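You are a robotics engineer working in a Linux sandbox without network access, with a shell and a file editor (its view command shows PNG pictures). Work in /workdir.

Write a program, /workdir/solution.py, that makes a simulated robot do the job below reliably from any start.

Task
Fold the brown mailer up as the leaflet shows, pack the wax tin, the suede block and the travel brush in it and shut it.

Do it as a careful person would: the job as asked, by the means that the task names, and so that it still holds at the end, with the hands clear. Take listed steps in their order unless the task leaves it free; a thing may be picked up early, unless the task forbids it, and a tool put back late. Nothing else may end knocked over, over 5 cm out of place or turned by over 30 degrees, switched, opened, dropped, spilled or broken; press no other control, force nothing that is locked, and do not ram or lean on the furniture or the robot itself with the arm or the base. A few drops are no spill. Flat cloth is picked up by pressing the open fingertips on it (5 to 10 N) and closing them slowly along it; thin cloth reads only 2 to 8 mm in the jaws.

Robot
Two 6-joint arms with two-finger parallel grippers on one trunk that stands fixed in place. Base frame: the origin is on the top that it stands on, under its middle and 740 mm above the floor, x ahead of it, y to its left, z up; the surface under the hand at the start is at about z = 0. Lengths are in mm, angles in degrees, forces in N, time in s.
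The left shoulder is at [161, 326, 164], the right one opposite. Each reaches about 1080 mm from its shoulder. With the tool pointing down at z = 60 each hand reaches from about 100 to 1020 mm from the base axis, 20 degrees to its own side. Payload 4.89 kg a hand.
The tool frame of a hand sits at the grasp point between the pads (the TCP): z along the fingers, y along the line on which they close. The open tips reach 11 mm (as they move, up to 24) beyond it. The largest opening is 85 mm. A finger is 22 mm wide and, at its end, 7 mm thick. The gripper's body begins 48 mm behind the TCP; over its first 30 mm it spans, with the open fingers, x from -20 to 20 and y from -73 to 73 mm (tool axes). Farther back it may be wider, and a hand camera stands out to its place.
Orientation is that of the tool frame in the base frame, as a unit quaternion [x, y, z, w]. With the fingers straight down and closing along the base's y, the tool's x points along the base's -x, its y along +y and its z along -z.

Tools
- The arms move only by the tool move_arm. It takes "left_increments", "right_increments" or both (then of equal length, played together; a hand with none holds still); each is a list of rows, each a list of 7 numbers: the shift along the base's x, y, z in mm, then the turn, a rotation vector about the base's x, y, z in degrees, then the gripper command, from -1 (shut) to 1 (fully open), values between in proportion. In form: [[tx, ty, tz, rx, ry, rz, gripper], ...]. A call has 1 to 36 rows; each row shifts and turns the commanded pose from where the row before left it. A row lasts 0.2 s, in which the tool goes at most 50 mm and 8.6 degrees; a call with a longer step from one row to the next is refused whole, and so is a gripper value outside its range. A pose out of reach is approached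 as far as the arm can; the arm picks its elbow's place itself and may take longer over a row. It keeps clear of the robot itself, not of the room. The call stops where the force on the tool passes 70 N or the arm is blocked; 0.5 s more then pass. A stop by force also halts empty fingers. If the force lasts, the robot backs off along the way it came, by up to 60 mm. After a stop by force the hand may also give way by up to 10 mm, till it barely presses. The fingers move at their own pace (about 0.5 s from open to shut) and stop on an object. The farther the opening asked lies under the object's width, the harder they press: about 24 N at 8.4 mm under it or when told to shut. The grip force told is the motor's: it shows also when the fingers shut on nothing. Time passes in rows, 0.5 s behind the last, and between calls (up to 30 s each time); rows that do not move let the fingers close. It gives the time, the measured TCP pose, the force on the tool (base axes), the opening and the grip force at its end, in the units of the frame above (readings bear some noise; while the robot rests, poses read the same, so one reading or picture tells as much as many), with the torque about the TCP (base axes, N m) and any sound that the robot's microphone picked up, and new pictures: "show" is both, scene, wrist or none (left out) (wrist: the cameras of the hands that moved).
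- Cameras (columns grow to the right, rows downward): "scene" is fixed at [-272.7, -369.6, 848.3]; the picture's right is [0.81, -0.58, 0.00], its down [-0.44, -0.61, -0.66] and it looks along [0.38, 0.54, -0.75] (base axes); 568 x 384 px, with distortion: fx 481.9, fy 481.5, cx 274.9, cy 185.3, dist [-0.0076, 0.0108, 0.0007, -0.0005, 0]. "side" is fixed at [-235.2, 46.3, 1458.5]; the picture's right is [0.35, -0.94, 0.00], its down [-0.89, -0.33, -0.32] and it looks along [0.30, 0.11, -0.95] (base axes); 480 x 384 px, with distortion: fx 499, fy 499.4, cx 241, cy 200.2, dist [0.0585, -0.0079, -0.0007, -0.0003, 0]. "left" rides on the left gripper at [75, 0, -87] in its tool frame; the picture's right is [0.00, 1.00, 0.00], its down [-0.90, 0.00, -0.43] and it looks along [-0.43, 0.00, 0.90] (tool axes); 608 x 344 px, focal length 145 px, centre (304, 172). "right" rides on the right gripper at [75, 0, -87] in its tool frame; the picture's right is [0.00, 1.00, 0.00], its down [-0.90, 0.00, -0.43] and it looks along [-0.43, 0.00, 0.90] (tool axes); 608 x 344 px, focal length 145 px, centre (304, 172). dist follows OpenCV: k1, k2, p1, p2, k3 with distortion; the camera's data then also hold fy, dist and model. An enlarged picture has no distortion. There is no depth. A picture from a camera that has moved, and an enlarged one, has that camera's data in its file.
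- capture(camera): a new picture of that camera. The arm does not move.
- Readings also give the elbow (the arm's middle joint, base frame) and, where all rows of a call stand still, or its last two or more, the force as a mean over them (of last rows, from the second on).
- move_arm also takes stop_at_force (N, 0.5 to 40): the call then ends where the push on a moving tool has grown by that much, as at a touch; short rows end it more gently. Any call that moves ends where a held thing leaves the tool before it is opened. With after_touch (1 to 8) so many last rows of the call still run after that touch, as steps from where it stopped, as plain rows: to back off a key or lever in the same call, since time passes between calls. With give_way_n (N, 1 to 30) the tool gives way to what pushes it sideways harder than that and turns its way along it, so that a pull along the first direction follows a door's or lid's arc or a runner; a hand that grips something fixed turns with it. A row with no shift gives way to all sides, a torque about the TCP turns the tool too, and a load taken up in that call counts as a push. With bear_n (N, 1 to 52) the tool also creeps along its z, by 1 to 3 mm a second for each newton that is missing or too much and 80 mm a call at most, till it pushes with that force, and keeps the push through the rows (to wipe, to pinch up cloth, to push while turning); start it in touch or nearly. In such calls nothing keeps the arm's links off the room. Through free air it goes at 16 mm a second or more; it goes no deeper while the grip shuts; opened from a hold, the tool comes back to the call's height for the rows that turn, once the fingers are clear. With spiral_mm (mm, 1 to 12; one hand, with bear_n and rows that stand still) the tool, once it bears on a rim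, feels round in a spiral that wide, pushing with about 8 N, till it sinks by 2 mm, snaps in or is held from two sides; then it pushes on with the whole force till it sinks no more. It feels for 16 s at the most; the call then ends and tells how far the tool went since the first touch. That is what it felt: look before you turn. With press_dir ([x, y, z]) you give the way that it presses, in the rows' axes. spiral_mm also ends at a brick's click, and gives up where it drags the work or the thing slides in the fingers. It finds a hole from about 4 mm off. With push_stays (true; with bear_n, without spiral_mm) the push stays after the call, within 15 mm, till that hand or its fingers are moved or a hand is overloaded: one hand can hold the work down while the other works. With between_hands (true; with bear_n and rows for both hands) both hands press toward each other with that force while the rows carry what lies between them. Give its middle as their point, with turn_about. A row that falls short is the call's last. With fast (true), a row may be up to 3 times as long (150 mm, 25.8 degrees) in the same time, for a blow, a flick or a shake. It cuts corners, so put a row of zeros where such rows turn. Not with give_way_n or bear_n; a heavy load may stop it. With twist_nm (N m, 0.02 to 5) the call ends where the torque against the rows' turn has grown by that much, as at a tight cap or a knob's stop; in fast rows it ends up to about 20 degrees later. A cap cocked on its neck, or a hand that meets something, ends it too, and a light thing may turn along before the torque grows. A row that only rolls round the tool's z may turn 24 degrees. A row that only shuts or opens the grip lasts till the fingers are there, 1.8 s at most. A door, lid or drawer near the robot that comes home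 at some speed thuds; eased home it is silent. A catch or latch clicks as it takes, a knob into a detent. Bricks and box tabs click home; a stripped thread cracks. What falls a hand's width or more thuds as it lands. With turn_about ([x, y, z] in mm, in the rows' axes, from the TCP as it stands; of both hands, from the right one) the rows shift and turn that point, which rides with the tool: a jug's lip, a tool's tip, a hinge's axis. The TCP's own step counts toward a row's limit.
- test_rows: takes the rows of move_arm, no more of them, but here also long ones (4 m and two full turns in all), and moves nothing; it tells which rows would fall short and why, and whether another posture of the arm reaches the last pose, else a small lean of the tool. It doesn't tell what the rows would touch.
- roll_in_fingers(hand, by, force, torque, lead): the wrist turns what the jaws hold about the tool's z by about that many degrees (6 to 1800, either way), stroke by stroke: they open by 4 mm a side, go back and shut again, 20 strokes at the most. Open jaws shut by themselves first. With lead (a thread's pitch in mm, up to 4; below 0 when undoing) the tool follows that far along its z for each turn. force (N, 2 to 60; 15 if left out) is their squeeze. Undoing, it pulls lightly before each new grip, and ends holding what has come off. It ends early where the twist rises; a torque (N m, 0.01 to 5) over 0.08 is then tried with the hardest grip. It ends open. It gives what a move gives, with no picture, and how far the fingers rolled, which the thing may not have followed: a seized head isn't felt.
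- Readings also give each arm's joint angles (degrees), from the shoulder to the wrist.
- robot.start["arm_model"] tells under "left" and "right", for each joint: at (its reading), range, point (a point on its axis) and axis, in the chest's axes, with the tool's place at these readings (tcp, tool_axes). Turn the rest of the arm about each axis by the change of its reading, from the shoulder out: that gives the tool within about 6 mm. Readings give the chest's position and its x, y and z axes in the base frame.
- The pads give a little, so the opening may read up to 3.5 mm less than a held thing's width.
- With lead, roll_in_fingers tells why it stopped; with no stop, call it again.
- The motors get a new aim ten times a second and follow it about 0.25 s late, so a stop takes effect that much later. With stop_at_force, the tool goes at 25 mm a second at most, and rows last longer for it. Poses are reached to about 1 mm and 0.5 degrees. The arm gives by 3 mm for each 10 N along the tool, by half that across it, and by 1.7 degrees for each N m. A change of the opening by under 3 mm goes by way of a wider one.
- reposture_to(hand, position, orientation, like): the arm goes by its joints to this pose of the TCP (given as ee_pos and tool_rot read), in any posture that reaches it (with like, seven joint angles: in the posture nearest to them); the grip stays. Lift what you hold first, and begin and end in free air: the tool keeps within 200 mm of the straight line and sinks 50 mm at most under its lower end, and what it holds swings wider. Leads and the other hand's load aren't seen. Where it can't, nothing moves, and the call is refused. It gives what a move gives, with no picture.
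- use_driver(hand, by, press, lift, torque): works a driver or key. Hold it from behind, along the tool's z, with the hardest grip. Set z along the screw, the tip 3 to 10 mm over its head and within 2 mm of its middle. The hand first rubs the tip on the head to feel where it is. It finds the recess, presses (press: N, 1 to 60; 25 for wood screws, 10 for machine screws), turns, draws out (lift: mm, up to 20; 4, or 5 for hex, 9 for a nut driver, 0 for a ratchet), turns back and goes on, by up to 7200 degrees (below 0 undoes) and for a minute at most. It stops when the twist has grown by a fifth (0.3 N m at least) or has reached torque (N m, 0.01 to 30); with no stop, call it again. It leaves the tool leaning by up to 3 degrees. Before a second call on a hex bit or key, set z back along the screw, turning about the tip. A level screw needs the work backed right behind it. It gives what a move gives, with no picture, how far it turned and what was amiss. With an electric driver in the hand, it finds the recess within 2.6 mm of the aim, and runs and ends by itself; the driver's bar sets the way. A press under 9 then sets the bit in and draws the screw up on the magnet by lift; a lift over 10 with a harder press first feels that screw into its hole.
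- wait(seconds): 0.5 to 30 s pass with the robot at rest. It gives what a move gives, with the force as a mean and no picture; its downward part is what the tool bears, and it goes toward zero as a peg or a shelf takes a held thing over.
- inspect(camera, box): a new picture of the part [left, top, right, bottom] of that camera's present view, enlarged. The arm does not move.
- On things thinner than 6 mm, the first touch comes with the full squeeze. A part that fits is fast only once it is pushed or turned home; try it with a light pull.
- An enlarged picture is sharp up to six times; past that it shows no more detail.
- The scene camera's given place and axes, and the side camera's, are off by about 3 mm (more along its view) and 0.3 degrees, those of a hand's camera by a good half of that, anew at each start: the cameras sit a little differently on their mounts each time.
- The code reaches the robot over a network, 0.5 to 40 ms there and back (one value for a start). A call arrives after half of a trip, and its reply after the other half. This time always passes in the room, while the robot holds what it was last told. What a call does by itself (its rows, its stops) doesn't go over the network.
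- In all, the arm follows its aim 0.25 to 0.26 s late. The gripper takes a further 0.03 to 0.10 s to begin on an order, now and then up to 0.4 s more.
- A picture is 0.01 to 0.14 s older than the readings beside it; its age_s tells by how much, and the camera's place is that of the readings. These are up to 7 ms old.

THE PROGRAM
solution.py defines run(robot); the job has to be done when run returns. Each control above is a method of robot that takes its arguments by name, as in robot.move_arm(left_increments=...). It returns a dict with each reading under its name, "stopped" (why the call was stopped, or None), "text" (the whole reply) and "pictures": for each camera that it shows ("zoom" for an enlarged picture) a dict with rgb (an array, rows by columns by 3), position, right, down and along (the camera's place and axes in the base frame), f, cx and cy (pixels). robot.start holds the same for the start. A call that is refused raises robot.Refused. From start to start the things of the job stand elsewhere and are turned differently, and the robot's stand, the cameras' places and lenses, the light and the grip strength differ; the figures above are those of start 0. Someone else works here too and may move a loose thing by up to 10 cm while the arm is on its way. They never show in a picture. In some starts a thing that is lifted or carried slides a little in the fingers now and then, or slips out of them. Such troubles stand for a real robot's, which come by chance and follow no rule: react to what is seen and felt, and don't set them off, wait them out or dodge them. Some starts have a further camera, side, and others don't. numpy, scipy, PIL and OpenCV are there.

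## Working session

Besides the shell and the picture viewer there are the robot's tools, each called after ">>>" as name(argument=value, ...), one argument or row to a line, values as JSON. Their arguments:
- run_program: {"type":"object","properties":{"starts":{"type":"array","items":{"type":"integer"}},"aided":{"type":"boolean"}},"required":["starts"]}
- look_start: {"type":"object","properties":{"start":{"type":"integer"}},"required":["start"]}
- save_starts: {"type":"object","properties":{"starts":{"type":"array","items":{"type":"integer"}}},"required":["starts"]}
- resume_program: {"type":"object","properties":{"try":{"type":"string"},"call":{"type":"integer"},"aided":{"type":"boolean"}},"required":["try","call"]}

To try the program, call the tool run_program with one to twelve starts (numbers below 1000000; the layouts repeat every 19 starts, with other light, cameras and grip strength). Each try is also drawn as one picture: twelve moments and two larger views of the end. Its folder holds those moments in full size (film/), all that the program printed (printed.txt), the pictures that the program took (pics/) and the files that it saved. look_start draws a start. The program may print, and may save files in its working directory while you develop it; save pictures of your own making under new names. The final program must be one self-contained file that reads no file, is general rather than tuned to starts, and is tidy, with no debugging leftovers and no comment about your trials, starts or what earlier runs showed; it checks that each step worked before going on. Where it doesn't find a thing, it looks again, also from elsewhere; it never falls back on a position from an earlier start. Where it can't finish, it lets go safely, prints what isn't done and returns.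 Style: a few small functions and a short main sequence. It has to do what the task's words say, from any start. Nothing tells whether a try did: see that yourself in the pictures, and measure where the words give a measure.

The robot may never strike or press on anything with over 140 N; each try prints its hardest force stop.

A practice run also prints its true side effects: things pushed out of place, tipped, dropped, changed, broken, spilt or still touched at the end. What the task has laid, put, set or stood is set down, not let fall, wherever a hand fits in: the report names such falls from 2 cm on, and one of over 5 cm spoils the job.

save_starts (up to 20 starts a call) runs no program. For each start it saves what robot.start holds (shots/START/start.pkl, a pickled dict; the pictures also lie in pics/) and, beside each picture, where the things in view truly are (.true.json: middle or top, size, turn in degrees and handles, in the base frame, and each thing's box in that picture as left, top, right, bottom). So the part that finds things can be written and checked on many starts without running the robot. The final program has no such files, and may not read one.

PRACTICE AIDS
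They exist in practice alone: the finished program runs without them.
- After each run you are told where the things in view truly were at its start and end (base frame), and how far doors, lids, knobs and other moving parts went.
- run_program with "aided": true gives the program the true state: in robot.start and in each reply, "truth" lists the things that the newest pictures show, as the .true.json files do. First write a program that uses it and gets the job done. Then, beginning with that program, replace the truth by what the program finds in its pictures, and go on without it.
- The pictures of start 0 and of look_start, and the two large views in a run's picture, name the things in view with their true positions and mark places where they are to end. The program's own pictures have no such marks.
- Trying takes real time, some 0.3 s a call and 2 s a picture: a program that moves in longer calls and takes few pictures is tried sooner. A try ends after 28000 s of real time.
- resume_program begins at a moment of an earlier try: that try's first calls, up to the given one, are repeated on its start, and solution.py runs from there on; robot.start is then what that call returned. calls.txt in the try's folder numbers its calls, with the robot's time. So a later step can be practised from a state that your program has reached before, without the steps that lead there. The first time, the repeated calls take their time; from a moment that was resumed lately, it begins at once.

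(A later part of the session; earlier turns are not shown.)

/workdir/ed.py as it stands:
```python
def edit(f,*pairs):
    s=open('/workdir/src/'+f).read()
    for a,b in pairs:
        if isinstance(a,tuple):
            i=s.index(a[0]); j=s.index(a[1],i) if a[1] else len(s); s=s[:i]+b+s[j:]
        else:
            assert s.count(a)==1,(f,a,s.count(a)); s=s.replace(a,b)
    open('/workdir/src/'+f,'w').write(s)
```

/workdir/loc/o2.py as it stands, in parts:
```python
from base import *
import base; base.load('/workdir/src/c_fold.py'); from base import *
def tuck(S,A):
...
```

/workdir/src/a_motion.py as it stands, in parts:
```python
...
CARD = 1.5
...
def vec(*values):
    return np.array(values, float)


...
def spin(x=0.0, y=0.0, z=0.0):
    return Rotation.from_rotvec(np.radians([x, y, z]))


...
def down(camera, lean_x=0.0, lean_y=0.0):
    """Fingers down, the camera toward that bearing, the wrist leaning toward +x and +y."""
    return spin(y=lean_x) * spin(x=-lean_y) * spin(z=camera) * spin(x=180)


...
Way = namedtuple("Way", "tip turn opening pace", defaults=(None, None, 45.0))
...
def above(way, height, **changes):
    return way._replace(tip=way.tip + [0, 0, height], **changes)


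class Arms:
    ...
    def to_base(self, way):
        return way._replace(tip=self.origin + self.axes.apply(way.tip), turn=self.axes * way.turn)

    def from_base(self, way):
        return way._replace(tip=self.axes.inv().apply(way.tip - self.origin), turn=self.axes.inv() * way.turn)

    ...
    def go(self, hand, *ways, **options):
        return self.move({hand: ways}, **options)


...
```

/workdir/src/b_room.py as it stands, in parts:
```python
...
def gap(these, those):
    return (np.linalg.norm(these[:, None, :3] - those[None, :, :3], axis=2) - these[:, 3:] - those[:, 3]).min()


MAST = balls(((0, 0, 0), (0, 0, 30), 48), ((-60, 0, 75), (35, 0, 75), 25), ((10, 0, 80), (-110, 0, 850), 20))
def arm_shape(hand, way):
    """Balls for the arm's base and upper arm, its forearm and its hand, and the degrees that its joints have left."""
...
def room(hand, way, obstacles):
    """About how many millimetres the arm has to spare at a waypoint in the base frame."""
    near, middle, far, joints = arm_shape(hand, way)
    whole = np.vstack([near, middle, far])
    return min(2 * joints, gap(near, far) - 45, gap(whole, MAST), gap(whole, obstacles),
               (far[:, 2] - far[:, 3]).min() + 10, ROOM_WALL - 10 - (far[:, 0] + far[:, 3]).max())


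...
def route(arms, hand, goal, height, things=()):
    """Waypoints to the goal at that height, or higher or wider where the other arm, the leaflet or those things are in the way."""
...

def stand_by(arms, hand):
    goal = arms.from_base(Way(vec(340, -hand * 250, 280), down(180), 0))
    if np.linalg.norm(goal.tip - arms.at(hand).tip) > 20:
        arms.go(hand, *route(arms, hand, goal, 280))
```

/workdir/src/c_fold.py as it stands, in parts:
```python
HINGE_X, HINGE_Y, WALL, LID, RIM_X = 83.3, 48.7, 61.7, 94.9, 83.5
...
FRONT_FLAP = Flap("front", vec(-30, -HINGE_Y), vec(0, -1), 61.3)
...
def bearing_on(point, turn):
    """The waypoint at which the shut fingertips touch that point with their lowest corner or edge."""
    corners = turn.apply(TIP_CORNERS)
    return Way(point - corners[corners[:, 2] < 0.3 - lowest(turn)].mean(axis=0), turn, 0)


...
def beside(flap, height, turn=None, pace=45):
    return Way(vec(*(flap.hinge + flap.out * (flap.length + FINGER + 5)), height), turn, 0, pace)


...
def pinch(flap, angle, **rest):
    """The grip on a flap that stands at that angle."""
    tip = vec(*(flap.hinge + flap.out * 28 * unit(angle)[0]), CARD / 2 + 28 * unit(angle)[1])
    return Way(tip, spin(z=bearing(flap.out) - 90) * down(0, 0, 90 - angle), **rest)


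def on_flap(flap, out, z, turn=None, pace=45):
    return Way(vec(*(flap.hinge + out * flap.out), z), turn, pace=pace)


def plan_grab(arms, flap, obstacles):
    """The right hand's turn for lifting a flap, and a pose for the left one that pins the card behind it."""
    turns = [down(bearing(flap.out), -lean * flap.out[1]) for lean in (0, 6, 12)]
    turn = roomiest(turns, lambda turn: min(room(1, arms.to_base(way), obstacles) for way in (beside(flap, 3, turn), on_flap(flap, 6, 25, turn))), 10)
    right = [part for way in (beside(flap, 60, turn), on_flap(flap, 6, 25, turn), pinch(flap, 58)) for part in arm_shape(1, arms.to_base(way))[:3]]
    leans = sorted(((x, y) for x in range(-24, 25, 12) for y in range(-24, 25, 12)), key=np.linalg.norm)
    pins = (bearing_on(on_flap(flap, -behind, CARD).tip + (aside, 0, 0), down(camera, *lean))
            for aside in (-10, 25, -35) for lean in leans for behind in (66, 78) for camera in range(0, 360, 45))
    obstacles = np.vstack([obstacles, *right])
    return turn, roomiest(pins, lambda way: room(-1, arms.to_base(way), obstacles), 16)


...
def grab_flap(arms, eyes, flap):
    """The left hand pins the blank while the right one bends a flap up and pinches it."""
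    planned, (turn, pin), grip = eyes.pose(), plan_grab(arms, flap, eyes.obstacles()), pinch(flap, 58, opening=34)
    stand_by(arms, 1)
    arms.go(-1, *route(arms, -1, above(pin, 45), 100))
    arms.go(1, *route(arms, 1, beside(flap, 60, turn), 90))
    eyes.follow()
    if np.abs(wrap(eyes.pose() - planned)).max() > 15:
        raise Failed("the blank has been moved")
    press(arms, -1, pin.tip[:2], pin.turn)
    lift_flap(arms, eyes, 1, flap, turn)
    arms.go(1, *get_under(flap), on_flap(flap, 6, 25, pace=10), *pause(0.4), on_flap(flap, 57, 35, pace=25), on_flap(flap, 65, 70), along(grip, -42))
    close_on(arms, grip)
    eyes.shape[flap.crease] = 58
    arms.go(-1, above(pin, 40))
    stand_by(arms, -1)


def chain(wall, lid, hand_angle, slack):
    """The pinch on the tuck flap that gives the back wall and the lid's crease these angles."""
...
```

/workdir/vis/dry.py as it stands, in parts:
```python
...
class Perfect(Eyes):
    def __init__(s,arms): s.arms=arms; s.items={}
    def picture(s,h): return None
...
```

```bash
cd /workdir; cat src/d_pack.py src/e_close.py src/f_main.py; cat b.sh; cat exp/dbg.py
```

```text
Grasp = namedtuple("Grasp", "hand way width lean")


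def grasp_way(pose, width, lean):
    """The hand as it holds a thing that lies on the table, its jaws closing along the pose's yaw."""
    return Way(vec(*pose[:2], 1.5 + FINGER * abs(unit(lean)[1])), spin(z=pose[2]) * down(-90, 0, lean), width - 10)


def grasps(item, pose, lean, crosswise):
    hand, round_one = (1 if pose[1] < 0 else -1), item.size[0] == item.size[1]
    return [Grasp(hand, grasp_way(pose + (0, 0, twist), item.size[across], lean), item.size[across], lean)
            for across in crosswise for twist in range(90 * across, 360, 30 if round_one else 180)]


def opened(way, opening):
    """The same pose of the hand with its jaws opened, which draws the fingertips back."""
    return along(way, tip_reach(opening) - tip_reach(way.opening), opening=opening)


def grasp_room(grasp, obstacles):
    jaws, fingers = grasp.way.turn.apply([[0, grasp.width / 2 + 16, 0], [0, 0, 40]])
    tips = balls(*((grasp.way.tip + side * jaws, grasp.way.tip + side * jaws - fingers, 8) for side in (-1, 1)))
    return min(gap(tips, obstacles) + 15, *(room(grasp.hand, above(grasp.way, z), obstacles) for z in (0, 70)))


def holds(arms, grasp):
    return abs(arms.read(grasp.hand, "opening") - grasp.width + 1.5) < 5


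def pick(arms, eyes, name, grasp):
    """Looks at an item from just above, and lifts it if it lies about where it was seen. Tells whether it is in the jaws."""
    hand, expected, wide = grasp.hand, eyes.items[name], min(85, grasp.width + 26)
    stand_by(arms, -hand)
    arms.go(hand, *route(arms, hand, arms.from_base(above(opened(grasp.way, 85), 50)), 190))
    if not eyes.relocate(name, eyes.picture(hand), expected):
        return False
    shift, turn = eyes.items[name][:2] - expected[:2], wrap(eyes.items[name][2] - expected[2], 180)
    if np.linalg.norm(shift) > 18 or abs(turn) > 18:
        return False
    way = arms.from_base(grasp.way._replace(tip=grasp.way.tip + (*shift, 0), turn=spin(z=turn) * grasp.way.turn))
    arms.go(hand, above(opened(way, wide), 28))
    arms.trust_reading(hand)
    arms.go(hand, opened(way, wide)._replace(pace=10), *pause(0.4), Way(None, opening=way.opening), *pause(0.6), above(way, 50, pace=20))
    return holds(arms, grasp)


def lower(arms, hand, goal):
    """Lowers a held item until it touches. If it lands high up, on a wall, it is tried nearer to the mailer's middle."""
    for nudge in (0, 8, 16):
        way = goal._replace(tip=goal.tip - vec(*nudge * unit(bearing(goal.tip)), 0))
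        arms.trust_reading(hand)
        arms.go(hand, above(way, 78))
        arms.go(hand, above(way, -7, pace=4.5), stop_at_force=4)
        if arms.at(hand).tip[2] < way.tip[2] + 28:
            return way
        arms.go(hand, above(way, 80))
    raise Failed("something is in the way")


def set_down(arms, eyes, name, grasp, goal):
    """Carries the held item low over a place, sets it down there and sees where it lies."""
    hand, free = grasp.hand, grasp.width + 7
    arms.go(hand, *route(arms, hand, above(goal, 80), 80, eyes.obstacles(name)))
    if not holds(arms, grasp):
        eyes.search(name)
        return
    goal = lower(arms, hand, goal)
    arms.go(hand, Way(None, opening=free), *pause(0.4), above(opened(goal, free), 75, pace=25))
    pictures = [eyes.picture(h) for h in (hand, -hand)]
    eyes.follow(pictures=pictures)
    eyes.relocate(name, pictures[0], arms.to_base(goal).tip)


def handle(arms, eyes, name, plan):
    """Moves an item for as long as plan(eyes, name) gives a grasp and a place for it."""
    for _ in range(10):
        move = plan(eyes, name)
        if move is None:
            eyes.shunned.clear()
            return
        grasp, place = move
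        try:
            if pick(arms, eyes, name, grasp):
                set_down(arms, eyes, name, grasp, arms.from_base(place))
        except Failed:
            eyes.shunned.append((*along(arms.to_base(arms.at(grasp.hand)), -200).tip, 0))
            let_go(arms)
    raise Failed(f"the {name} could not be moved")


def best_grasp(item, pose, lean, crosswise, obstacles):
    """The room at the roomiest grasp with that lean, and that grasp."""
    return max(((min(grasp_room(g, obstacles), 45), g) for g in grasps(item, pose, lean, crosswise)), key=lambda pair: pair[0])


def free_spots(eyes, name, hand, taken):
    """Places for an item on that hand's side and outside the taken part of the table, the handiest first."""
    table = eyes.table
    free = (table.clearance(taken) > ITEMS[name].size[0] / 2 + 8) & (table.clearance(~table.bare) > 42) & eyes.apart(name, table, 100)
    spots = [xy for xy in table.xy[::4, ::4][free[::4, ::4]] if 100 < xy[0] < 480 and hand * xy[1] < 0]
    return sorted(spots, key=lambda xy: np.linalg.norm(xy - (300, -230 * hand)) + 2 * max(0, 305 - np.linalg.norm(xy - pan_axis(hand))))[:40]


def setting_aside(eyes, name, taken):
    """A grasp of an item and a free place for it; if possible one from which it can go straight into the box."""
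    def room_of(move):
        grasp, way = move
        space, yaw = grasp_room(grasp._replace(way=way), obstacles), bearing(way.turn.apply([0, 1, 0])) + 90 * (grasp.width != item.size[0])
        return space if space < 12 else min(space, max(12, best_grasp(item, vec(*way.tip[:2], yaw), item.lean, [item.across], obstacles)[0]))

    item, obstacles = ITEMS[name], eyes.obstacles(name)
    picks = [best_grasp(item, eyes.items[name], lean, {item.across, True}, obstacles) for lean in (0, -20, 20, -32, 32, -42, 42)]
    picks = [grasp for space, grasp in picks if space >= min(15, max(pair[0] for pair in picks))]
    moves = [(grasp, grasp_way((*xy, twist), grasp.width, grasp.lean))
             for xy in free_spots(eyes, name, picks[0].hand, taken) for grasp in picks[:3] for twist in range(0, 360, 45)]
    if not moves:
        raise Failed(f"there is no free place for the {name}")
    return roomiest(moves, room_of, 20)


def footprint(table, shapes, margin):
    """The part of the table that the mailer covers in these shapes, with room for the hands round it."""
    hulls = [cv2.convexHull(np.float32(np.vstack(folded(shape, CORNERS))[:, :2]))[:, 0] for shape in shapes]
    return table.clearance(table.marked(hulls)) <= margin


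def clear_away(arms, eyes, taken):
    """Sets aside the items that lie on a part of the table."""
    def plan(eyes, name):
        if (taken & (eyes.table.distance(eyes.items[name]) < ITEMS[name].size[0] / 2 - 5)).any():
            return setting_aside(eyes, name, taken)

    for name in ITEMS:
        handle(arms, eyes, name, plan)


def in_box(eyes, name):
    return (np.abs(spin(z=-eyes.pose()[2]).apply(eyes.items[name] - eyes.pose())[:2]) < (86, 52)).all()


def packing(eyes, name):
    """The next move toward the box: straight in, or first to a place where the hand can take the item upright."""
    item, (x, y, yaw) = ITEMS[name], eyes.pose()
    if in_box(eyes, name):
        return None
    space, grasp = best_grasp(item, eyes.items[name], item.lean, [item.across], eyes.obstacles(name))
    if space < 10:
        return setting_aside(eyes, name, footprint(eyes.table, [eyes.shape], 30))
    return grasp, above(grasp_way((*placed(np.array([item.place]), x, y, yaw)[0], yaw), grasp.width, item.lean), CARD)


def pack(arms, eyes):
    rise(arms, 130, *HANDS)
    for name in ITEMS:
        handle(arms, eyes, name, packing)
    for hand in sorted(HANDS, key=lambda h: arms.at(h).tip[2]):
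        arms.go(hand, *route(arms, hand, lookout(hand), 215))
    eyes.follow({k: eyes.shape[k] for k in ("back", "lid")})


def grip_side(arms, hand):
    """Takes the double side wall between the jaws, which also squares the box to the hand."""
    turn = down(-90, 0, -15)
    arms.go(hand, Way(vec(hand * 130, -30, 130), down(-90), 36), Way(vec(hand * RIM_X, -30, 100), turn))
    arms.trust_reading(hand)
    arms.go(hand, Way(vec(hand * RIM_X, -14, 40), turn, pace=20), Way(None, opening=0), *pause(0.4))


def fold_wing(arms, eyes, hand):
    """Pushes a lid wing forward from behind, sweeps it over, and pinches it flat on the lid."""
    def way(x, y, z, opening, swivel, pace=14, lean=36, tilt=14):
        turn = spin(x=-tilt) * spin(z=hand * swivel) * down(outward(hand), hand * lean)
        return Way(vec(hand * x, y, z) + turn.apply([0, -hand * opening / 2, 0]), turn, opening, pace)

    slope = min(44, eyes.shape["back"] + eyes.shape["lid"])
    y, z = vec(HINGE_Y, 0) + WALL * unit(eyes.shape["back"]) + 72.5 * unit(slope) + 21.5 * unit(slope - 90)
    arms.go(hand, way(165, 30, 150, 0, 0, 45, 20, 0))
    grip_side(arms, -hand)
    arms.go(hand, way(165, 50, 135, 0, 0, 45, 20, 0), way(165, y + 2, z + 4, 0, 0, 45, 25, 0), way(118, y, z, 0, 0, 30, 36, 5), *pause(0.4))
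    arms.go(hand, way(118, 90, 104, 10, 0), way(116, 46, 110, 50, 20), *pause(0.4), way(106, 27, 112, 54, 35), way(88, 19, 113, 54, 35),
            way(66, 23, 113, 54, 35), way(56, 42, 112, 56, 32), *pause(0.4))
    arms.go(hand, way(54, 54, 110, 30, 15, 6, 42), way(56, 60, 108, 2, 0, 4, 42), *pause(1))
    arms.go(hand, way(56, 42, 112, 60, 20, 8), way(95, 36, 125, 70, 20), way(150, 30, 160, 50, 0, 40, 20, 0))
    arms.move({hand: [lookout(hand)], -hand: [Way(None, opening=30), *pause(0.6), along(arms.at(-hand), -60, opening=30), Way(vec(-160 * hand, -20, 170)), lookout(-hand)]})


def lid_point(rise, tuck, distance):
    """Side view of a point past the tuck's crease, with the lid open by rise."""
    return vec(HINGE_Y + 4, WALL + 1) + LID * unit(180 - rise) + distance * unit(180 - rise + tuck)


def swing_lid(arms, eyes):
    """The left hand pushes the lid over the box; the right one holds the side wall until the wing comes."""
    def way(rise, pace=16):
        return Way(vec(0, *lid_point(rise, 46, 22) + 9 * unit(120 - rise)), down(-90), 0, pace)

    grip_side(arms, 1)
    arms.go(-1, Way(vec(-60, 60, 235), down(-90), 0), Way(vec(0, 150, 215)), way(146, 30), *pause(0.4), *(way(rise) for rise in (130, 115, 100, 88)))
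    arms.go(1, Way(None, opening=30), Way(vec(RIM_X, -40, 85)), Way(vec(170, -20, 110)))
    arms.go(-1, *(way(rise) for rise in (75, 60, 45, 30, 14)), *pause(1.4), way(30), way(50), way(65), Way(vec(-60, -60, 215)), lookout(-1))


def back_up(arms):
    """Stands the right fingers behind the top of the back wall."""
    turn = down(0, 16, 38)
    arms.go(1, Way(vec(arms.at(1).tip[0], 100, 110), turn, 0), Way(vec(0, 100, 75)), Way(vec(0, 75, 48)))
    arms.trust_reading(1)
    arms.go(1, Way(vec(-4, HINGE_Y + 9, 48), turn, pace=5))


def finger_edge(y, z, lean, pace=10, higher=39):
    """The waypoint that brings the back of the shut fingers to y and z, so far above their tips: by default at their step."""
    turn = down(-90, 0, lean)
    return Way(vec(0, y, z) + turn.apply([FINGER, 0, higher]), turn, 0, pace)


def crease_tuck(arms, eyes):
    """Catches the tuck flap's edge in the step above the fingertips, and bends it well past square."""
    if arms.at(1).tip[2] > 60:
        back_up(arms)
        eyes.follow()
    arms.go(-1, finger_edge(-100, 225, 5, 45), finger_edge(-100, 168, 5, 30), *pause(0.4), finger_edge(-56, 168, 5), finger_edge(-53, 150, 5),
            *pause(0.4), finger_edge(-46, 118, 5), finger_edge(-31, 106, 0), *pause(3.4))
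    arms.go(-1, finger_edge(-60, 112, 0), finger_edge(-95, 125, 0, 16), finger_edge(-95, 245, 0, 45), lookout(-1))


def tuck_in(arms):
    """Drags the tuck flap back by its face and down behind the front wall, through the thumb notch."""
    face = lambda rise, tuck, lean, pace=10: finger_edge(*lid_point(rise, tuck, 33), lean, pace, 0)
    arms.go(-1, finger_edge(-95, 215, 0, 45), face(80, 58, -8, 30))
    arms.trust_reading(-1)
    arms.go(-1, face(60, 64, -8), face(50, 72, -8), face(46, 84, -8), *pause(0.4), face(46, 100, -8), face(44, 114, -2), *pause(0.4),
            face(34, 114, 4), face(25, 108, 8), finger_edge(-33, 103, 12, 6), finger_edge(-35, 102, 18, 3))


def shut_lid(arms, eyes):
    """The left hand leads the tuck flap in; the right one takes the lid over from it and presses it home."""
    top = lambda y, z, pace: Way(vec(25, y, z), down(0, 16, 38), 0, pace)
    if arms.at(1).tip[2] > 60:
        back_up(arms)
    tuck_in(arms)
    arms.go(1, Way(arms.at(1).tip + [0, 5, 0], pace=2), top(64, 85, 15), top(12, 104, 20), top(10, 90, 6), top(10, 84, 3))
    arms.go(-1, finger_edge(-50, 106, 18, 6), finger_edge(-85, 125, 0, 20))
    arms.go(1, top(4, 76, 4), top(-10, 68, 4), *pause(8), top(-10, 76, 2), top(20, 110, 30))
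    arms.move({h: [above(arms.at(h), 50), lookout(h)] for h in HANDS})


def square_up(arms, eyes):
    """Nudges the front wall upright against the shut lid."""
    front = lambda y, z, pace: Way(vec(-12, y, z), down(-90), 0, pace)
    back_up(arms)
    arms.go(-1, front(-85, 85, 45), front(-85, 44, 25), front(-60, 44, 5), *pause(4), front(-80, 44, 10), front(-80, 150, 45))
    arms.go(1, Way(vec(0, 80, 60), pace=10), Way(vec(60, 100, 150)))
    arms.move({h: [lookout(h)] for h in HANDS})


def work_spot(table):
    """Where both arms reach all round the blank, as far as the table's edge and what stands on it allow."""
    spots = [vec(min(240, table.edge - 42) - 6 * k, -16 - 3 * k, -90) for k in range(8)]
    return roomiest(spots, lambda spot: table.clearance(table.tall)[table.marked(folded({**flat(*spot), "tuck": 58}, CORNERS)) > 0].min(), 5)


def between(*poses):
    """Poses on the way through these."""
    return [a + part * vec(*(b - a)[:2], wrap(b[2] - a[2])) for a, b in zip(poses, poses[1:]) for part in np.linspace(0, 1, 7)]


def drags(eyes):
    """The flaps by which the blank is dragged to the work spot, each with the poses on the way; a raised front wall goes round the mast."""
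    here, work = eyes.pose(), work_spot(eyes.table)
    if -170 < here[2] < -10:
        return [(TUCK_FLAP, between(here, *[vec(work[0], 70, here[2])] * int(eyes.shape["front"] > 10), work))]
    turned = vec(min(eyes.table.edge - 143, 180), 100, -150)
    return [(FRONT_FLAP, between(here, vec(205, -55, 135), turned)), (TUCK_FLAP, between(turned, vec(work[0], 70, -150), work))]


def drag(arms, eyes, poses):
    """Drags the blank through these poses by the pinched flap."""
    grip = arms.at(1)
    for pose in poses:
        arms.go(1, arms.from_base(Way(vec(*placed(grip.tip[None], *pose)[0], grip.tip[2]), spin(z=pose[2]) * grip.turn, pace=20)))
        eyes.shape.update(zip(("x", "y", "yaw"), pose))
        check_pinch(arms)
    eyes.follow()


def turn_blank(arms, eyes, poses):
    """Drags the blank round by its front wall, and lets that spring back between the open jaws."""
    grab_flap(arms, eyes, FRONT_FLAP)
    arms.go(1, pinch(FRONT_FLAP, 90, pace=6))
    eyes.shape["front"] = 90
    drag(arms, eyes, poses)
    arms.go(1, Way(None, opening=85), *pause(0.4), along(arms.at(1), -60, opening=85))
    eyes.follow({"front": 48})


def fetch_blank(arms, eyes):
    """Clears the way and drags the blank to the work spot, where the right hand keeps hold of the tuck flap."""
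    for _ in range(6):
        ways = drags(eyes)
        clear_away(arms, eyes, footprint(eyes.table, [flat(*pose) for _, poses in ways for pose in poses], 35))
        flap, poses = ways[0]
        try:
            if flap is FRONT_FLAP:
                turn_blank(arms, eyes, poses[1:])
                continue
            grab_raised_tuck(arms, eyes) if eyes.shape["back"] > 6 else grab_flap(arms, eyes, flap)
            drag(arms, eyes, poses[1:])
            if np.abs(wrap(eyes.pose() - poses[-1])).max() < 8:
                return
        except Failed:
            pass
        let_go(arms)
        eyes.follow({flap.crease: eyes.shape[flap.crease] / 2})
    raise Failed("the blank could not be brought to the work spot")


def fold(arms, eyes, step, *where, to, within, also=(), tries=3):
    """Repeats a step until the creases are seen at the angles that it is to give them; others also move with it.
    What looks wrong from where the hands end is first looked at from both sides."""
    def wrong(seen):
        return ", ".join(f"the {k} crease stands at {seen[k]:.0f} instead of {to[k]} degrees" for k in to if abs(seen[k] - to[k]) > within)

    angles = {**to, **dict(also)}
    for _ in range(tries):
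        with suppress(Failed):
            step(arms, eyes, *where)
            if not wrong(eyes.follow(angles)):
                break
        let_go(arms)
        if not wrong(eyes.follow(angles, eyes.overview(VIEWS[-1]))):
            break
    else:
        raise Failed(wrong(eyes.shape))
    eyes.shape.update(angles)


def both(part, angle):
    return {f"{side} {part}": angle for side in HANDS.values()}


def fold_tray(arms, eyes):
    fold(arms, eyes, fold_back_wall, to={"back": 81, "lid": -38}, within=14, also={"tuck": 40, **both("back ear", -12)}, tries=4)
    fold(arms, eyes, fold_front_wall, to={"front": 88}, within=14, also=both("front ear", -15))
    for hand in (1, -1):
        fold(arms, eyes, fold_ears, hand, to={f"{HANDS[hand]} {wall} ear": 90 for wall in ("front", "back")}, within=20)
    fold(arms, eyes, right_walls, to={"back": 82, "front": 89}, within=8, also={"lid": -36})
    for hand in (1, -1):
        fold(arms, eyes, fold_side, hand, to=side_angles(hand), within=14)


def close_box(arms, eyes):
    for hand in (1, -1):
        fold(arms, eyes, fold_wing, hand, to={f"{HANDS[hand]} wing": 92}, within=25, also={"lid": -9, "back": 85, "tuck": 38})
    fold(arms, eyes, swing_lid, to={"lid": 37}, within=14, also={"tuck": 45, "back": 90})
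    fold(arms, eyes, crease_tuck, to={"tuck": 62}, within=11)
    fold(arms, eyes, shut_lid, to={"lid": 90, "tuck": 90}, within=13, tries=4)
    fold(arms, eyes, square_up, to={"lid": 90}, within=13, tries=1)


def run(robot):
    arms = Arms(robot)
    eyes = Eyes(arms)
    try:
        eyes.survey()
        fold_tray(arms, eyes)
        pack(arms, eyes)
        close_box(arms, eyes)
        print("The mailer is folded, packed and shut.")
    except (Failed, robot.Refused) as trouble:
        print("Not finished:", trouble)
        let_go(arms)
#!/bin/bash
cd /workdir; cat src/[a-y]_*.py exp/dbg.py "$@" > solution.py; python3 -m py_compile solution.py


# ---- practice logging only ----
import pickle, sys, time as _time, traceback
np.set_printoptions(precision=1, suppress=True, linewidth=200)
NM={'front wall':'front','back wall':'back','lid':'lid','tuck flap':'tuck'}
for _s in('left','right'): NM.update({f'{_s} front ear':f'{_s} front ear',f'{_s} back ear':f'{_s} back ear',f'{_s} lid wing':f'{_s} wing',f'{_s} outer wall':f'{_s} wall',f'{_s} wall top':f'{_s} rim',f'{_s} inner wall':f'{_s} inner'})
def short(k): return k if ' ' not in k else k[0].upper()+''.join(w[0] for w in k.split()[1:])+('g' if 'wing' in k else '')
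class D: T={}; n=0; t=0.; rec=[]; calls=0; fresh={}; arms=None; eyes=None
def log(*a):
    with open('log.txt','a') as f: print(f'{D.t:.0f}',*a,file=f)
def keep(**k):
    with open('rec.pk','ab') as f: pickle.dump(k,f)
def things(r):
    t=r.get('truth') or []
    if isinstance(t,dict): t=t.get('things',t)
    return {x['name']:x for x in t}
def caller(skip=('move','go','<dictcomp>','<listcomp>','<genexpr>','<lambda>','move_arm','rise','picture','capture')):
    f=sys._getframe(2); out=[]
    while f and len(out)<2:
        if f.f_code.co_name not in skip and not f.f_code.co_name.startswith('_'): out.append(f'{f.f_code.co_name}:{f.f_lineno}' if not out else f.f_code.co_name)
        f=f.f_back
    return '<'.join(out)
def true_shape(T,last):
    s=dict(last); P={NM[n[13:]]:t for n,t in T.items() if 'now' in t and n[13:] in NM}
    for n,t in P.items(): s[n]=t['now']
    ys=[];cs=[]
    for n,t in P.items():
        if n in('front','back','lid','tuck') or n.endswith(('wall','rim','inner')): ys.append((bearing(t['axis'])-bearing(PANELS[n][2])-s['yaw']+180)%360-180+s['yaw'])
    if ys: s['yaw']=np.mean(ys)
    for n,t in P.items():
        if PANELS[n][0]=='floor': cs.append(np.array(t['pivot'][:2])-spin(z=s['yaw']).apply([*PANELS[n][1],0])[:2])
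    if 'brown mailer' in T: cs.append(T['brown mailer']['centre'][:2])
    if cs: s['x'],s['y']=np.mean(cs,0)
    return s,P,bool(cs)
class Proxy:
    def __init__(s,r): s.r=r; s.start=r.start; s.Refused=r.Refused
    def capture(s,camera):
        r=s.r.capture(camera=camera); D.n+=1; D.calls+=1; D.t=r.get('time',D.t); p=r['pictures'][camera]; p['n']=D.n=D.calls; p['cam']=camera; p['truth']=things(r); return r
    def move_arm(s,**kw):
        r=s.r.move_arm(**kw); D.t=r['time']; D.calls+=1; A=D.arms; o=f'  c{D.calls} {caller()}'
        for h,nm in HANDS.items():
            F=A.axes.inv().apply(r[nm+'_ft_force']); op=r[nm+'_opening']; mv=nm+'_increments' in kw
            if mv:
                tip=A.local((np.array(r[nm+'_ee_pos']),Rotation.from_quat(r[nm+'_tool_rot'])),np.clip(op,0,85)).tip; e=tip-A.at(h).tip
                o+=f' {nm[0].upper()}{tip.round().astype(int)}'+(f' e{e}' if np.linalg.norm(e)>3 else '')
            if np.linalg.norm(F)>2.5: o+=f' {nm[0]}F{F.round().astype(int)}'
            if mv and 1<op<84: o+=f' o{op:.1f}'
        if r['stopped']: o+=' STOP '+str(r['stopped'])[:170]
        for line in r['text'].split('\n'):
            if not line.startswith(('left_','right_','chest','time','left joints','right joints','stopped','stops so far','head pan','hardest press')) and line.strip(): o+=' ~'+line[:170]
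        log(re.sub(r'\[ +','[',re.sub(r'(?<=\S)  +',' ',o))); return r
def _patch():
    ai,ei,fo,cl,se,fi,fa,si=Arms.__init__,Eyes.__init__,Eyes.follow,Eyes.close_look,Eyes.search,fitted,Failed.__init__,spot_item
    pic=Eyes.picture
    def _ai(s,r): D.arms=s; ai(s,r)
    def _ei(s,a): D.eyes=s; ei(s,a); log('mount',s.mount)
    def _pic(s,h): p=pic(s,h); D.rec=(D.rec+[p])[-8:]; return p
    def slim(ps): return [{k:v for k,v in p.items() if k in('n','cam','truth','position','right','down','along','f','cx','cy')} for p in ps]
    def merged(ps):
        T={}
        for p in ps: T.update(p.get('truth',{}))
        return T
    def _fi(g,d,ps): r=fi(g,d,ps); D.fit.append(f'{(np.abs(r[1])<2.5).sum()}/{len(r[1])}'); return r
    def _fo(s,angles=(),pictures=None):
        before=dict(s.shape); D.fit=[]; t=_time.process_time(); r=fo(s,angles,pictures); t=_time.process_time()-t; ps=pictures or D.rec[-2:]; T=merged(ps); ts,P,has=true_shape(T,r)
        o=f"SEE {caller()} p{ps[0]['n']} [{r['x']:.0f} {r['y']:.0f} {r['yaw']:.0f}] {'>'.join(D.fit)} {t:.1f}s"
        if has: o+=f" err{vec(*spin(z=-r['yaw']).apply([r['x']-ts['x'],r['y']-ts['y'],0])[:2],r['yaw']-ts['yaw'])}"
        for k in CREASES:
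            if k in dict(angles) or (k in P and max(abs(r[k]-ts[k]),abs(s.shape[k]-ts[k]))>8): o+=f" {short(k)}={r[k]:.0f}"+(f"({ts[k]:.0f})" if k in P else '')
        log(o); keep(kind='follow',who=caller(),before=before,angles=dict(angles),pics=slim(ps),seen=dict(r),t=D.t); return r
    def _si(*a,**k): r=si(*a,**k); D.sc.append(r[0]); return r
    def off(name,pose,T):
        if name not in T or pose is None: return ''
        t=T[name]; c=t.get('centre') or t.get('top'); return f" err{vec(*(pose[:2]-c[:2]),0 if name=='wax tin' else wrap(pose[2]-t['yaw'],180))} z{c[2]:.0f}"+(f" tilt{t['tilt']}" if t.get('tilt',0)>3 else '')
    def _cl(s,name,p,near,reach,base=0.):
        D.sc=[]; r=cl(s,name,p,near,reach); log(f"LOOK {caller()} p{p['n']} {name} {r} sc{np.round(D.sc,2).tolist()}{off(name,r,p['truth'])}")
        keep(kind='close',name=name,pics=slim([p]),near=near,reach=reach,base=base,got=r,items=dict(s.items),t=D.t); return r
    def _se(s,name,pictures=None):
        D.sc=[]
        try: se(s,name,pictures)
        finally: log(f"SEARCH {caller()} p{D.n} {name} {s.items.get(name)} sc{np.round(D.sc,2).tolist()}{off(name,s.items.get(name),merged(pictures or D.rec[-4:]))}")
    def _fa(s,*a): fa(s,*a); log('FAILED',caller(),*a)
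    D.sc=[]; D.fit=[]
    Arms.__init__,Eyes.__init__,Eyes.follow,Eyes.close_look,Eyes.search,Eyes.picture,Failed.__init__=_ai,_ei,_fo,_cl,_se,_pic,_fa
    globals().update(fitted=_fi,spot_item=_si)
_patch()
_run=run
def run(robot):
    try: _run(Proxy(robot))
    except Exception: log('CRASH',traceback.format_exc()); print('CRASH',traceback.format_exc()[-300:])
    log('END cpu',round(_time.process_time()))
```

```bash
cd /workdir/vis; sed -i 's/def __init__(s,arms): s.arms=arms; s.items={}/def __init__(s,arms): s.arms=arms; s.items={}; s.shunned=[]/' dry.py; cd ..; ./b.sh; cd vis; head -20 common.py; nproc; time python3 dry.py all 2>&1 | cut -c1-420
```

```text
import os; os.environ["OPENBLAS_NUM_THREADS"]="1"
import pickle,glob,sys,cv2,json,time,numpy as np
np.set_printoptions(precision=1,suppress=True,linewidth=200)
for f in sorted(glob.glob('/workdir/src/[a-x]_*.py')): exec(compile(open(f).read(),f,'exec'),globals())
LAY=json.load(open('/workdir/loc/layouts.json'))
def kp(run,k): return pickle.load(open(glob.glob(f'/workdir/runs/{run}/k{k:02d}_*.pk')[0],'rb'))
def proj(p,X):
    d=(np.asarray(X,float)-p['position'])@np.array([p['right'],p['down'],p['along']]).T
    return d[...,:2]/d[...,2:]*p['f']+[p['cx'],p['cy']]
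def say(*a,**k): pass
log=look=say
NM={'front wall':'front','back wall':'back','lid':'lid','tuck flap':'tuck'}
for s in('left','right'): NM.update({f'{s} front ear':f'{s} front ear',f'{s} back ear':f'{s} back ear',f'{s} lid wing':f'{s} wing',f'{s} outer wall':f'{s} wall',f'{s} wall top':f'{s} rim',f'{s} inner wall':f'{s} inner'})
def true_shape(T,last):
    s=dict(last); P={NM[n[13:]]:t for n,t in T.items() if 'now' in t}
    for n,t in P.items(): s[n]=t['now']
    ys=[];cs=[]
    for n,t in P.items():
        if n in('front','back','lid','tuck') or n.endswith(('wall','rim','inner')): ys.append((bearing(t['axis'])-bearing(PANELS[n][2])-s['yaw']+180)%360-180+s['yaw'])
    if ys: s['yaw']=np.mean(ys)
2
0 t521 c9 tin0/22>340,-280 block-20/56>360,260 brush0/82>440,-240 tin0/48 block-10/30 brush0/81  ! 
1 t524 c10 block-42/32>340,280 brush-20/34>340,-300 tin42/18>280,-200 tin0/31 block-10/29 brush0/41  ! 
2 t525 c13 brush0/26>340,-300 tin-32/30>380,-200 tin0/25 block-20/18>300,220 block-10/42 brush0/41  ! 
3 t532 c10 block20/56>340,260 brush0/56>340,-300 tin-32/37>280,-200 tin0/31 block-10/44 brush0/41  ! 
4 t529 c16 tin0/74>340,-280 block0/25>340,540 brush-20/20>440,-240 tin0/48 block-10/30 brush0/81  ! 
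5 t517 c11 tin0/46>340,-280 block-20/28>380,300 brush0/82>440,-240 tin0/48 block-10/29 brush0/81  ! 
6 t529 c16 tin0/62>340,-280 tin0/48 block42/18>240,200 block-10/28 brush-32/39>300,-240 brush0/32  ! 
7 t550 c18 tin-20/56>340,-280 block-32/17>360,520 brush-20/22>440,-240 tin0/48 block-10/36 brush0/81  ! fold_wing:lleaf=-7
8 t530 c11 tin-32/33>420,-240 block0/82>320,260 tin0/72 block-10/23 brush0/44  ! grab_flap.sb:arms=-13(l c37 6/36 L[ 255 -184  347] R[ 310 -118   24])
9 t547 c13 tin-20/67>340,-280 brush-32/45>440,-240 tin0/48 block-32/-1>220,200 block-10/15 brush0/81  ! fold_wing:lleaf=-1
10 t532 c12 tin-20/48>340,-280 tin0/48 block-42/15>260,240 block-10/27 brush20/32>300,-240 brush0/32  ! 
11 t630 c12 brush-20/28>260,340 tin-32/23>260,180 tin0/47 block-20/26>260,-220 block-10/26 brush-20/48>260,200 brush0/32  ! 
12 t542 c14 block-20/27>280,620 brush0/39>340,-300 tin-32/39>280,-200 tin0/31 block-10/30 brush0/41  ! 
13 t533 c7 tin0/50>360,-320 block-20/49>320,260 brush32/30>460,-260 tin0/50 block-10/20 brush0/82  ! 
14 t617 c11 block-20/27>260,-640 tin-32/26>260,180 tin0/47 block-10/44 brush-32/16>260,200 brush0/32  ! 
15 t631 c16 tin0/80>260,640 brush-20/32>260,340 tin0/35 block-20/32>240,-200 block-10/20 brush-20/48>260,200 brush0/32  ! 
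16 t668 c19 tin-20/40>220,320 block42/8>220,-640 brush-20/3>220,460 tin-20/35>220,160 tin0/41 block-10/29 brush42/20>220,180 brush0/27  ! grab_flap:lmast=-1 grab_flap:arms=-41(r c32 10/36 L[  35 -189   52] R[ 334 -214   90]) grab_flap.sb:arms=-14(l c46 0/29 L[  35 -189   89] R[ 108 -186   24])
17 t509 c10 tin-32/16>280,-200 tin0/31 block-10/15 brush0/21  ! sweep_ear:lleaf=-4
18 t531 c11 brush0/82>340,-300 tin-32/39>280,-200 tin0/31 block20/0>240,180 block-10/29 brush0/41  ! 
real	2m4.412s
user	3m43.192s
sys	0m6.249s
```

```bash
cd /workdir; cp src/c_fold.py /tmp/c_fold.bak; python3 - <<'E'
from ed import edit
edit('c_fold.py',("""    stand_by(arms, 1)
    arms.go(-1, *route(arms, -1, above(pin, 45), 100))
    arms.go(1, *route(arms, 1, beside(flap, 60, turn), 90))
""","""    stand_by(arms, -1)
    arms.go(1, *route(arms, 1, beside(flap, 60, turn), 90))
    arms.go(-1, *route(arms, -1, above(pin, 45), 100))
"""))
E
cd vis; cat pg.py; time python3 dry.py all grab_flap 2>&1 | sed 's/ t[0-9].*!//' | cut -c1-420
```

```text
from common import *
class A(Arms):
    def __init__(s,p): s.origin=vec(p[0],p[1],0); s.axes=spin(z=p[2])
P={0:(52,166,-126),1:(132,63,-86),2:(178,-49,-85),3:(203,14,-86),4:(142,94,-98),5:(108,169,-99),6:(163,-5,-83),7:(145,49,-99),8:(98,-184,-65),9:(154,-21,-60),10:(200,42,-90),11:(222,-91,87),12:(184,44,-92),13:(153,-58,-120),14:(154,-6,109),15:(102,-136,89),16:(39,-176,107),17:(170,-51,-98),18:(163,87,-98),'t':(180,100,-150),'t6':(132,100,-150)}
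for k,p in P.items():
    a=A(p); flap=FRONT_FLAP if p[2]>0 else TUCK_FLAP; ob=np.array([(2000,0,0,1.)])
    turn,pin=plan_grab(a,flap,ob)
    right=[part for way in (beside(flap,60,turn),on_flap(flap,6,25,turn),pinch(flap,58)) for part in arm_shape(1,a.to_base(way))[:3]]
    c=pin.turn.apply([[x,y,0] for x in(-11,11) for y in(-7,7)]); low=c[c[:,2]<c[:,2].min()+.3].mean(0)
    print(k,'swivel',round(wrap(bearing(flap.out)-bearing(turn.apply([1,0,0])))),'pin',pin.tip[:2],'behind',round(-(pin.tip[:2]+low[:2]-flap.hinge)@flap.out),'wrist',-pin.turn.apply([0,0,1])[:2].round(2)*57,'room',round(room(-1,a.to_base(pin),np.vstack(right))))
0 
1 
2 
3 
4 
5 
6 
7 
8 grab_flap:arms=-11(l c24 34/36 L[279 -84 100] R[362 -94  60]) grab_flap.sb:arms=-13(l c38 6/36 L[ 255 -184  347] R[ 310 -118   24])
9 grab_flap:arms=-12(l c20 11/16 L[277  20 203] R[409  92  60])
10 
11 
12 
13 
14 
15 
16 grab_flap:arms=-28(l c34 13/24 L[150 -96 210] R[ 168 -168   60]) grab_flap:lmast=-30 grab_flap.sb:arms=-14(l c47 0/29 L[  35 -189   89] R[ 108 -186   24])
17 
18 
real	1m29.358s
user	2m37.693s
sys	0m6.231s
```

```bash
cd /workdir; cp /tmp/c_fold.bak src/c_fold.py; python3 - <<'E'
from ed import edit
edit('c_fold.py',("""    right = [part for way in (beside(flap, 60, turn), on_flap(flap, 6, 25, turn), pinch(flap, 58)) for part in arm_shape(1, arms.to_base(way))[:3]]
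""","""    ways = (standing_by(arms, 1), beside(flap, 60, turn), on_flap(flap, 6, 25, turn), pinch(flap, 58))
    right = [part for way in ways for part in arm_shape(1, arms.to_base(way))[:3]]
"""),("for aside in (-10, 25, -35)","for aside in (-10, 25, -35, 55)"))
edit('b_room.py',("""def stand_by(arms, hand):
    goal = arms.from_base(Way(vec(340, -hand * 250, 280), down(180), 0))
""","""def standing_by(arms, hand):
    return arms.from_base(Way(vec(340, -hand * 250, 280), down(180), 0))


def stand_by(arms, hand):
    goal = standing_by(arms, hand)
"""))
E
cd vis; sed -i "s/print(k,'swivel',round(wrap(bearing(flap.out)-bearing(turn.apply(\[1,0,0\])))),/print(k,'lean',-turn.apply([0,0,57])[:2].round(),/" pg.py; python3 pg.py; time python3 dry.py 8,16,15,9,2,13,17,14,11 grab_flap 2>&1 | sed 's/ t[0-9].*!//' | cut -c1-420
```

```text
0 lean [-0.  0.] pin [ 20.  138.1] behind 78 wrist [  0. -12.] room 18
1 lean [-0.  0.] pin [ 27.3 134.9] behind 78 wrist [-11.4 -12. ] room 22
2 lean [-0.  0.] pin [ 27.3 134.9] behind 78 wrist [-11.4 -12. ] room 22
3 lean [-0.  0.] pin [ 27.3 134.9] behind 78 wrist [-11.4 -12. ] room 22
4 lean [-0.  0.] pin [ 20.  138.1] behind 78 wrist [  0. -12.] room 18
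5 lean [-0.  0.] pin [ 20.  138.1] behind 78 wrist [  0. -12.] room 18
6 lean [-0.  0.] pin [ 27.3 134.9] behind 78 wrist [-11.4 -12. ] room 22
7 lean [-0.  0.] pin [ 20.  138.1] behind 78 wrist [  0. -12.] room 18
8 lean [-12.  -0.] pin [ 66.2 141.9] behind 66 wrist [-21.1 -23.4] room 18
9 lean [-0.  0.] pin [ 26.4 127.3] behind 78 wrist [-23.4  -0. ] room 20
10 lean [-0.  0.] pin [ 27.3 134.9] behind 78 wrist [-11.4 -12. ] room 22
11 lean [0. 0.] pin [-47.3  21.7] behind 78 wrist [11.4 12. ] room 21
12 lean [-0.  0.] pin [ 27.3 134.9] behind 78 wrist [-11.4 -12. ] room 22
13 lean [-0.  0.] pin [ 20.  138.1] behind 78 wrist [  0. -12.] room 18
14 lean [0. 0.] pin [-46.4  18.5] behind 78 wrist [11.4 12. ] room 18
15 lean [0. 0.] pin [18.6 17.3] behind 66 wrist [23.4 -0. ] room 16
16 lean [ 6. -0.] pin [25.  18.5] behind 78 wrist [-0. 12.] room 9
17 lean [-0.  0.] pin [ 27.3 134.9] behind 78 wrist [-11.4 -12. ] room 22
18 lean [-0.  0.] pin [ 20.  138.1] behind 78 wrist [  0. -12.] room 18
t lean [-0.  0.] pin [ 20.  138.1] behind 78 wrist [  0. -12.] room 18
t6 lean [-0.  0.] pin [ 20.  138.1] behind 78 wrist [  0. -12.] room 18
8 grab_flap.sb:arms=-13(l c37 6/36 L[ 255 -184  347] R[ 310 -118   24])
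16 grab_flap:arms=-23(l c31 20/22 L[  14 -158   87] R[ 340 -250  280])
15 
9 
2 
13 
17 
14 
11 
real	0m38.426s
user	1m5.957s
sys	0m2.067s
```

```bash
cd /workdir/vis; cat > p16.py <<'E'
from common import *
class A(Arms):
    def __init__(s,p): s.origin=vec(p[0],p[1],0); s.axes=spin(z=p[2])
a=A((39,-176,107)); out=[]
SB={'sb':Way(vec(340,-250,280),down(180),0),'far':Way(vec(520,-300,200),down(180),0),'far2':Way(vec(450,-150,120),down(180),0)}
for hx in(-30,0,30):
  flap=FRONT_FLAP._replace(hinge=vec(hx,-HINGE_Y)); turn=down(-90,6)
  right=np.vstack([p for w in (beside(flap,60,turn),on_flap(flap,6,25,turn),pinch(flap,58)) for p in arm_shape(1,a.to_base(w))[:3]])
  rr=min(room(1,a.to_base(w),np.array([(2000,0,0,1.)])) for w in (beside(flap,3,turn),on_flap(flap,6,25,turn),pinch(flap,58)))
  for nm,sb in SB.items():
    S=np.vstack(arm_shape(1,sb)[:3]); best=[]
    for aside in(-10,25,55):
      for lean in [(x,y) for x in range(-24,25,12) for y in range(-24,25,12)]:
        for behind in(66,78):
          for cam in range(0,360,45):
            w=a.to_base(bearing_on(on_flap(flap,-behind,CARD).tip+(aside,0,0),down(cam,*lean))); W=np.vstack(arm_shape(-1,w)[:3])
            r=room(-1,w,right); g=gap(W,S); best.append((min(r,g),r,g,gap(W,MAST),aside,lean,behind,cam))
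    b=max(best); print(hx,round(rr),nm,np.round(b[:4]),b[4:])
E
time python3 p16.py
```

```text
-30 22 sb [ 9.  9. 10.  9.] (55, (0, 12), 78, 90)
-30 22 far [11. 11. 21. 11.] (55, (0, 12), 78, 45)
-30 22 far2 [6. 6. 7. 6.] (25, (12, 24), 78, 45)
0 43 sb [-1. -0. -1.  2.] (-10, (12, 12), 78, 315)
0 43 far [-0. -0.  0.  2.] (-10, (12, 12), 78, 90)
0 43 far2 [-2. -0. -2.  2.] (-10, (12, 12), 78, 315)
30 38 sb [ 8.  8. 53.  8.] (55, (24, 12), 78, 180)
30 38 far [ 8.  8. 65.  8.] (55, (24, 12), 78, 180)
30 38 far2 [ 8.  8. 49.  8.] (55, (24, 12), 78, 180)
real	0m30.599s
user	0m27.473s
sys	0m2.728s
```

```bash
cd /workdir/vis; cat > p16.py <<'E'
from common import *
class A(Arms):
    def __init__(s,p): s.origin=vec(p[0],p[1],0); s.axes=spin(z=p[2])
a=A((39,-176,107)); flap=FRONT_FLAP
SB={'sb':Way(vec(340,-250,280),down(180),0),'far':Way(vec(520,-300,200),down(180),0),'low':Way(vec(420,-250,120),down(180),0),'far3':Way(vec(560,-250,280),down(180),0)}
pin=bearing_on(on_flap(flap,-78,CARD).tip+(55,0,0),down(90,0,12))
for nm,sb in SB.items():
  for z in (0,45,90):
    L=arm_shape(-1,a.to_base(above(pin,z)))[:3]; R=arm_shape(1,sb)[:3]; W=np.vstack(L); S=np.vstack(R)
    d=np.linalg.norm(W[:,None,:3]-S[None,:,:3],axis=2)-W[:,3:]-S[:,3]; i,j=np.unravel_index(d.argmin(),d.shape); print(nm,z,round(d.min()),W[i].round(),S[j].round(),round(gap(W,MAST)))
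E
python3 p16.py
```

```text
sb 0 10 [  12. -216.   92.   20.] [  40. -263.  163.   60.] 9
sb 45 -19 [  12. -216.  137.   20.] [  40. -263.  163.   60.] 6
sb 90 -22 [  12. -216.  182.   20.] [  40. -263.  163.   60.] 6
far 0 20 [  12. -216.   92.   20.] [  65. -262.  163.   60.] 9
far 45 -5 [  12. -216.  137.   20.] [  65. -262.  163.   60.] 6
far 90 -7 [  12. -216.  182.   20.] [  65. -262.  163.   60.] 6
low 0 11 [  12. -216.   92.   20.] [  44. -263.  163.   60.] 9
low 45 -17 [  12. -216.  137.   20.] [  44. -263.  163.   60.] 6
low 90 -20 [  12. -216.  182.   20.] [  44. -263.  163.   60.] 6
far3 0 13 [  12. -216.   92.   20.] [  49. -262.  163.   60.] 9
far3 45 -15 [  12. -216.  137.   20.] [  49. -262.  163.   60.] 6
far3 90 -18 [  12. -216.  182.   20.] [  49. -262.  163.   60.] 6
```

```bash
cd /workdir; python3 - <<'E'
from ed import edit
edit('c_fold.py',("lambda way: room(-1, arms.to_base(way), obstacles), 16)","lambda way: min(room(-1, arms.to_base(above(way, z)), obstacles) for z in (0, 50)), 16)"),
("route(arms, -1, above(pin, 45), 100))","route(arms, -1, above(pin, 45), 70))"))
E
cd vis; python3 pg.py | awk '{printf "%s; ", $0}' | sed 's/lean \[-\?0\. \+-\?0\.\]//g; s/  */ /g'; echo; time python3 dry.py all grab_flap 2>&1 | sed 's/ t[0-9]* \(c[0-9]*\).*!/ \1/' | cut -c1-420
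```

```text
0 pin [ 26.4 138.1] behind 78 wrist [-11.4 -12. ] room 17; 1 pin [ 27.3 134.9] behind 78 wrist [-11.4 -12. ] room 22; 2 pin [ 27.3 134.9] behind 78 wrist [-11.4 -12. ] room 22; 3 pin [ 27.3 134.9] behind 78 wrist [-11.4 -12. ] room 22; 4 pin [ 27.3 134.9] behind 78 wrist [-11.4 -12. ] room 22; 5 pin [ 22.8 150.9] behind 66 wrist [ 0. -23.4] room 17; 6 pin [ 27.3 134.9] behind 78 wrist [-11.4 -12. ] room 22; 7 pin [ 27.3 134.9] behind 78 wrist [-11.4 -12. ] room 22; 8 lean [-12. -0.] pin [ 0.5 138.1] behind 78 wrist [-22.8 -12. ] room 31; 9 pin [ 26.4 127.3] behind 78 wrist [-23.4 -0. ] room 20; 10 pin [ 27.3 134.9] behind 78 wrist [-11.4 -12. ] room 22; 11 pin [-41.7 5.7] behind 66 wrist [10.8 23.4] room 22; 12 pin [ 27.3 134.9] behind 78 wrist [-11.4 -12. ] room 22; 13 pin [ 27.3 134.9] behind 78 wrist [-11.4 -12. ] room 22; 14 pin [12.6 26.5] behind 78 wrist [12. 0.] room 19; 15 pin [18.6 17.3] behind 66 wrist [23.4 -0. ] room 16; 16 lean [ 6. -0.] pin [22.2 4.9] behind 66 wrist [-0. 12.] room 5; 17 pin [ 27.3 134.9] behind 78 wrist [-11.4 -12. ] room 22; 18 pin [ 27.3 134.9] behind 78 wrist [-11.4 -12. ] room 22; t pin [ 27.3 134.9] behind 78 wrist [-11.4 -12. ] room 22; t6 pin [ 27.3 134.9] behind 78 wrist [-11.4 -12. ] room 22; 
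0 c6 
1 c8 
2 c10 
3 c6 
4 c9 
5 c5 
6 c8 
7 c11 
8 c10 
9 c8 
10 c8 
11 c7 
12 c12 grab_flap:lleaf=-0
13 c6 
14 c11 
15 c14 
16 c15 grab_flap:arms=-7(r c32 18/36 L[  28 -156   49] R[ 285 -208   90]) grab_flap.sb:arms=-3(l c45 0/25 L[  28 -156   83] R[ 108 -186   24])
17 c6 
18 c8 
real	1m28.391s
user	2m35.321s
sys	0m6.086s
```

```bash
cd /workdir; ./b.sh
```

```text
(no output)
```

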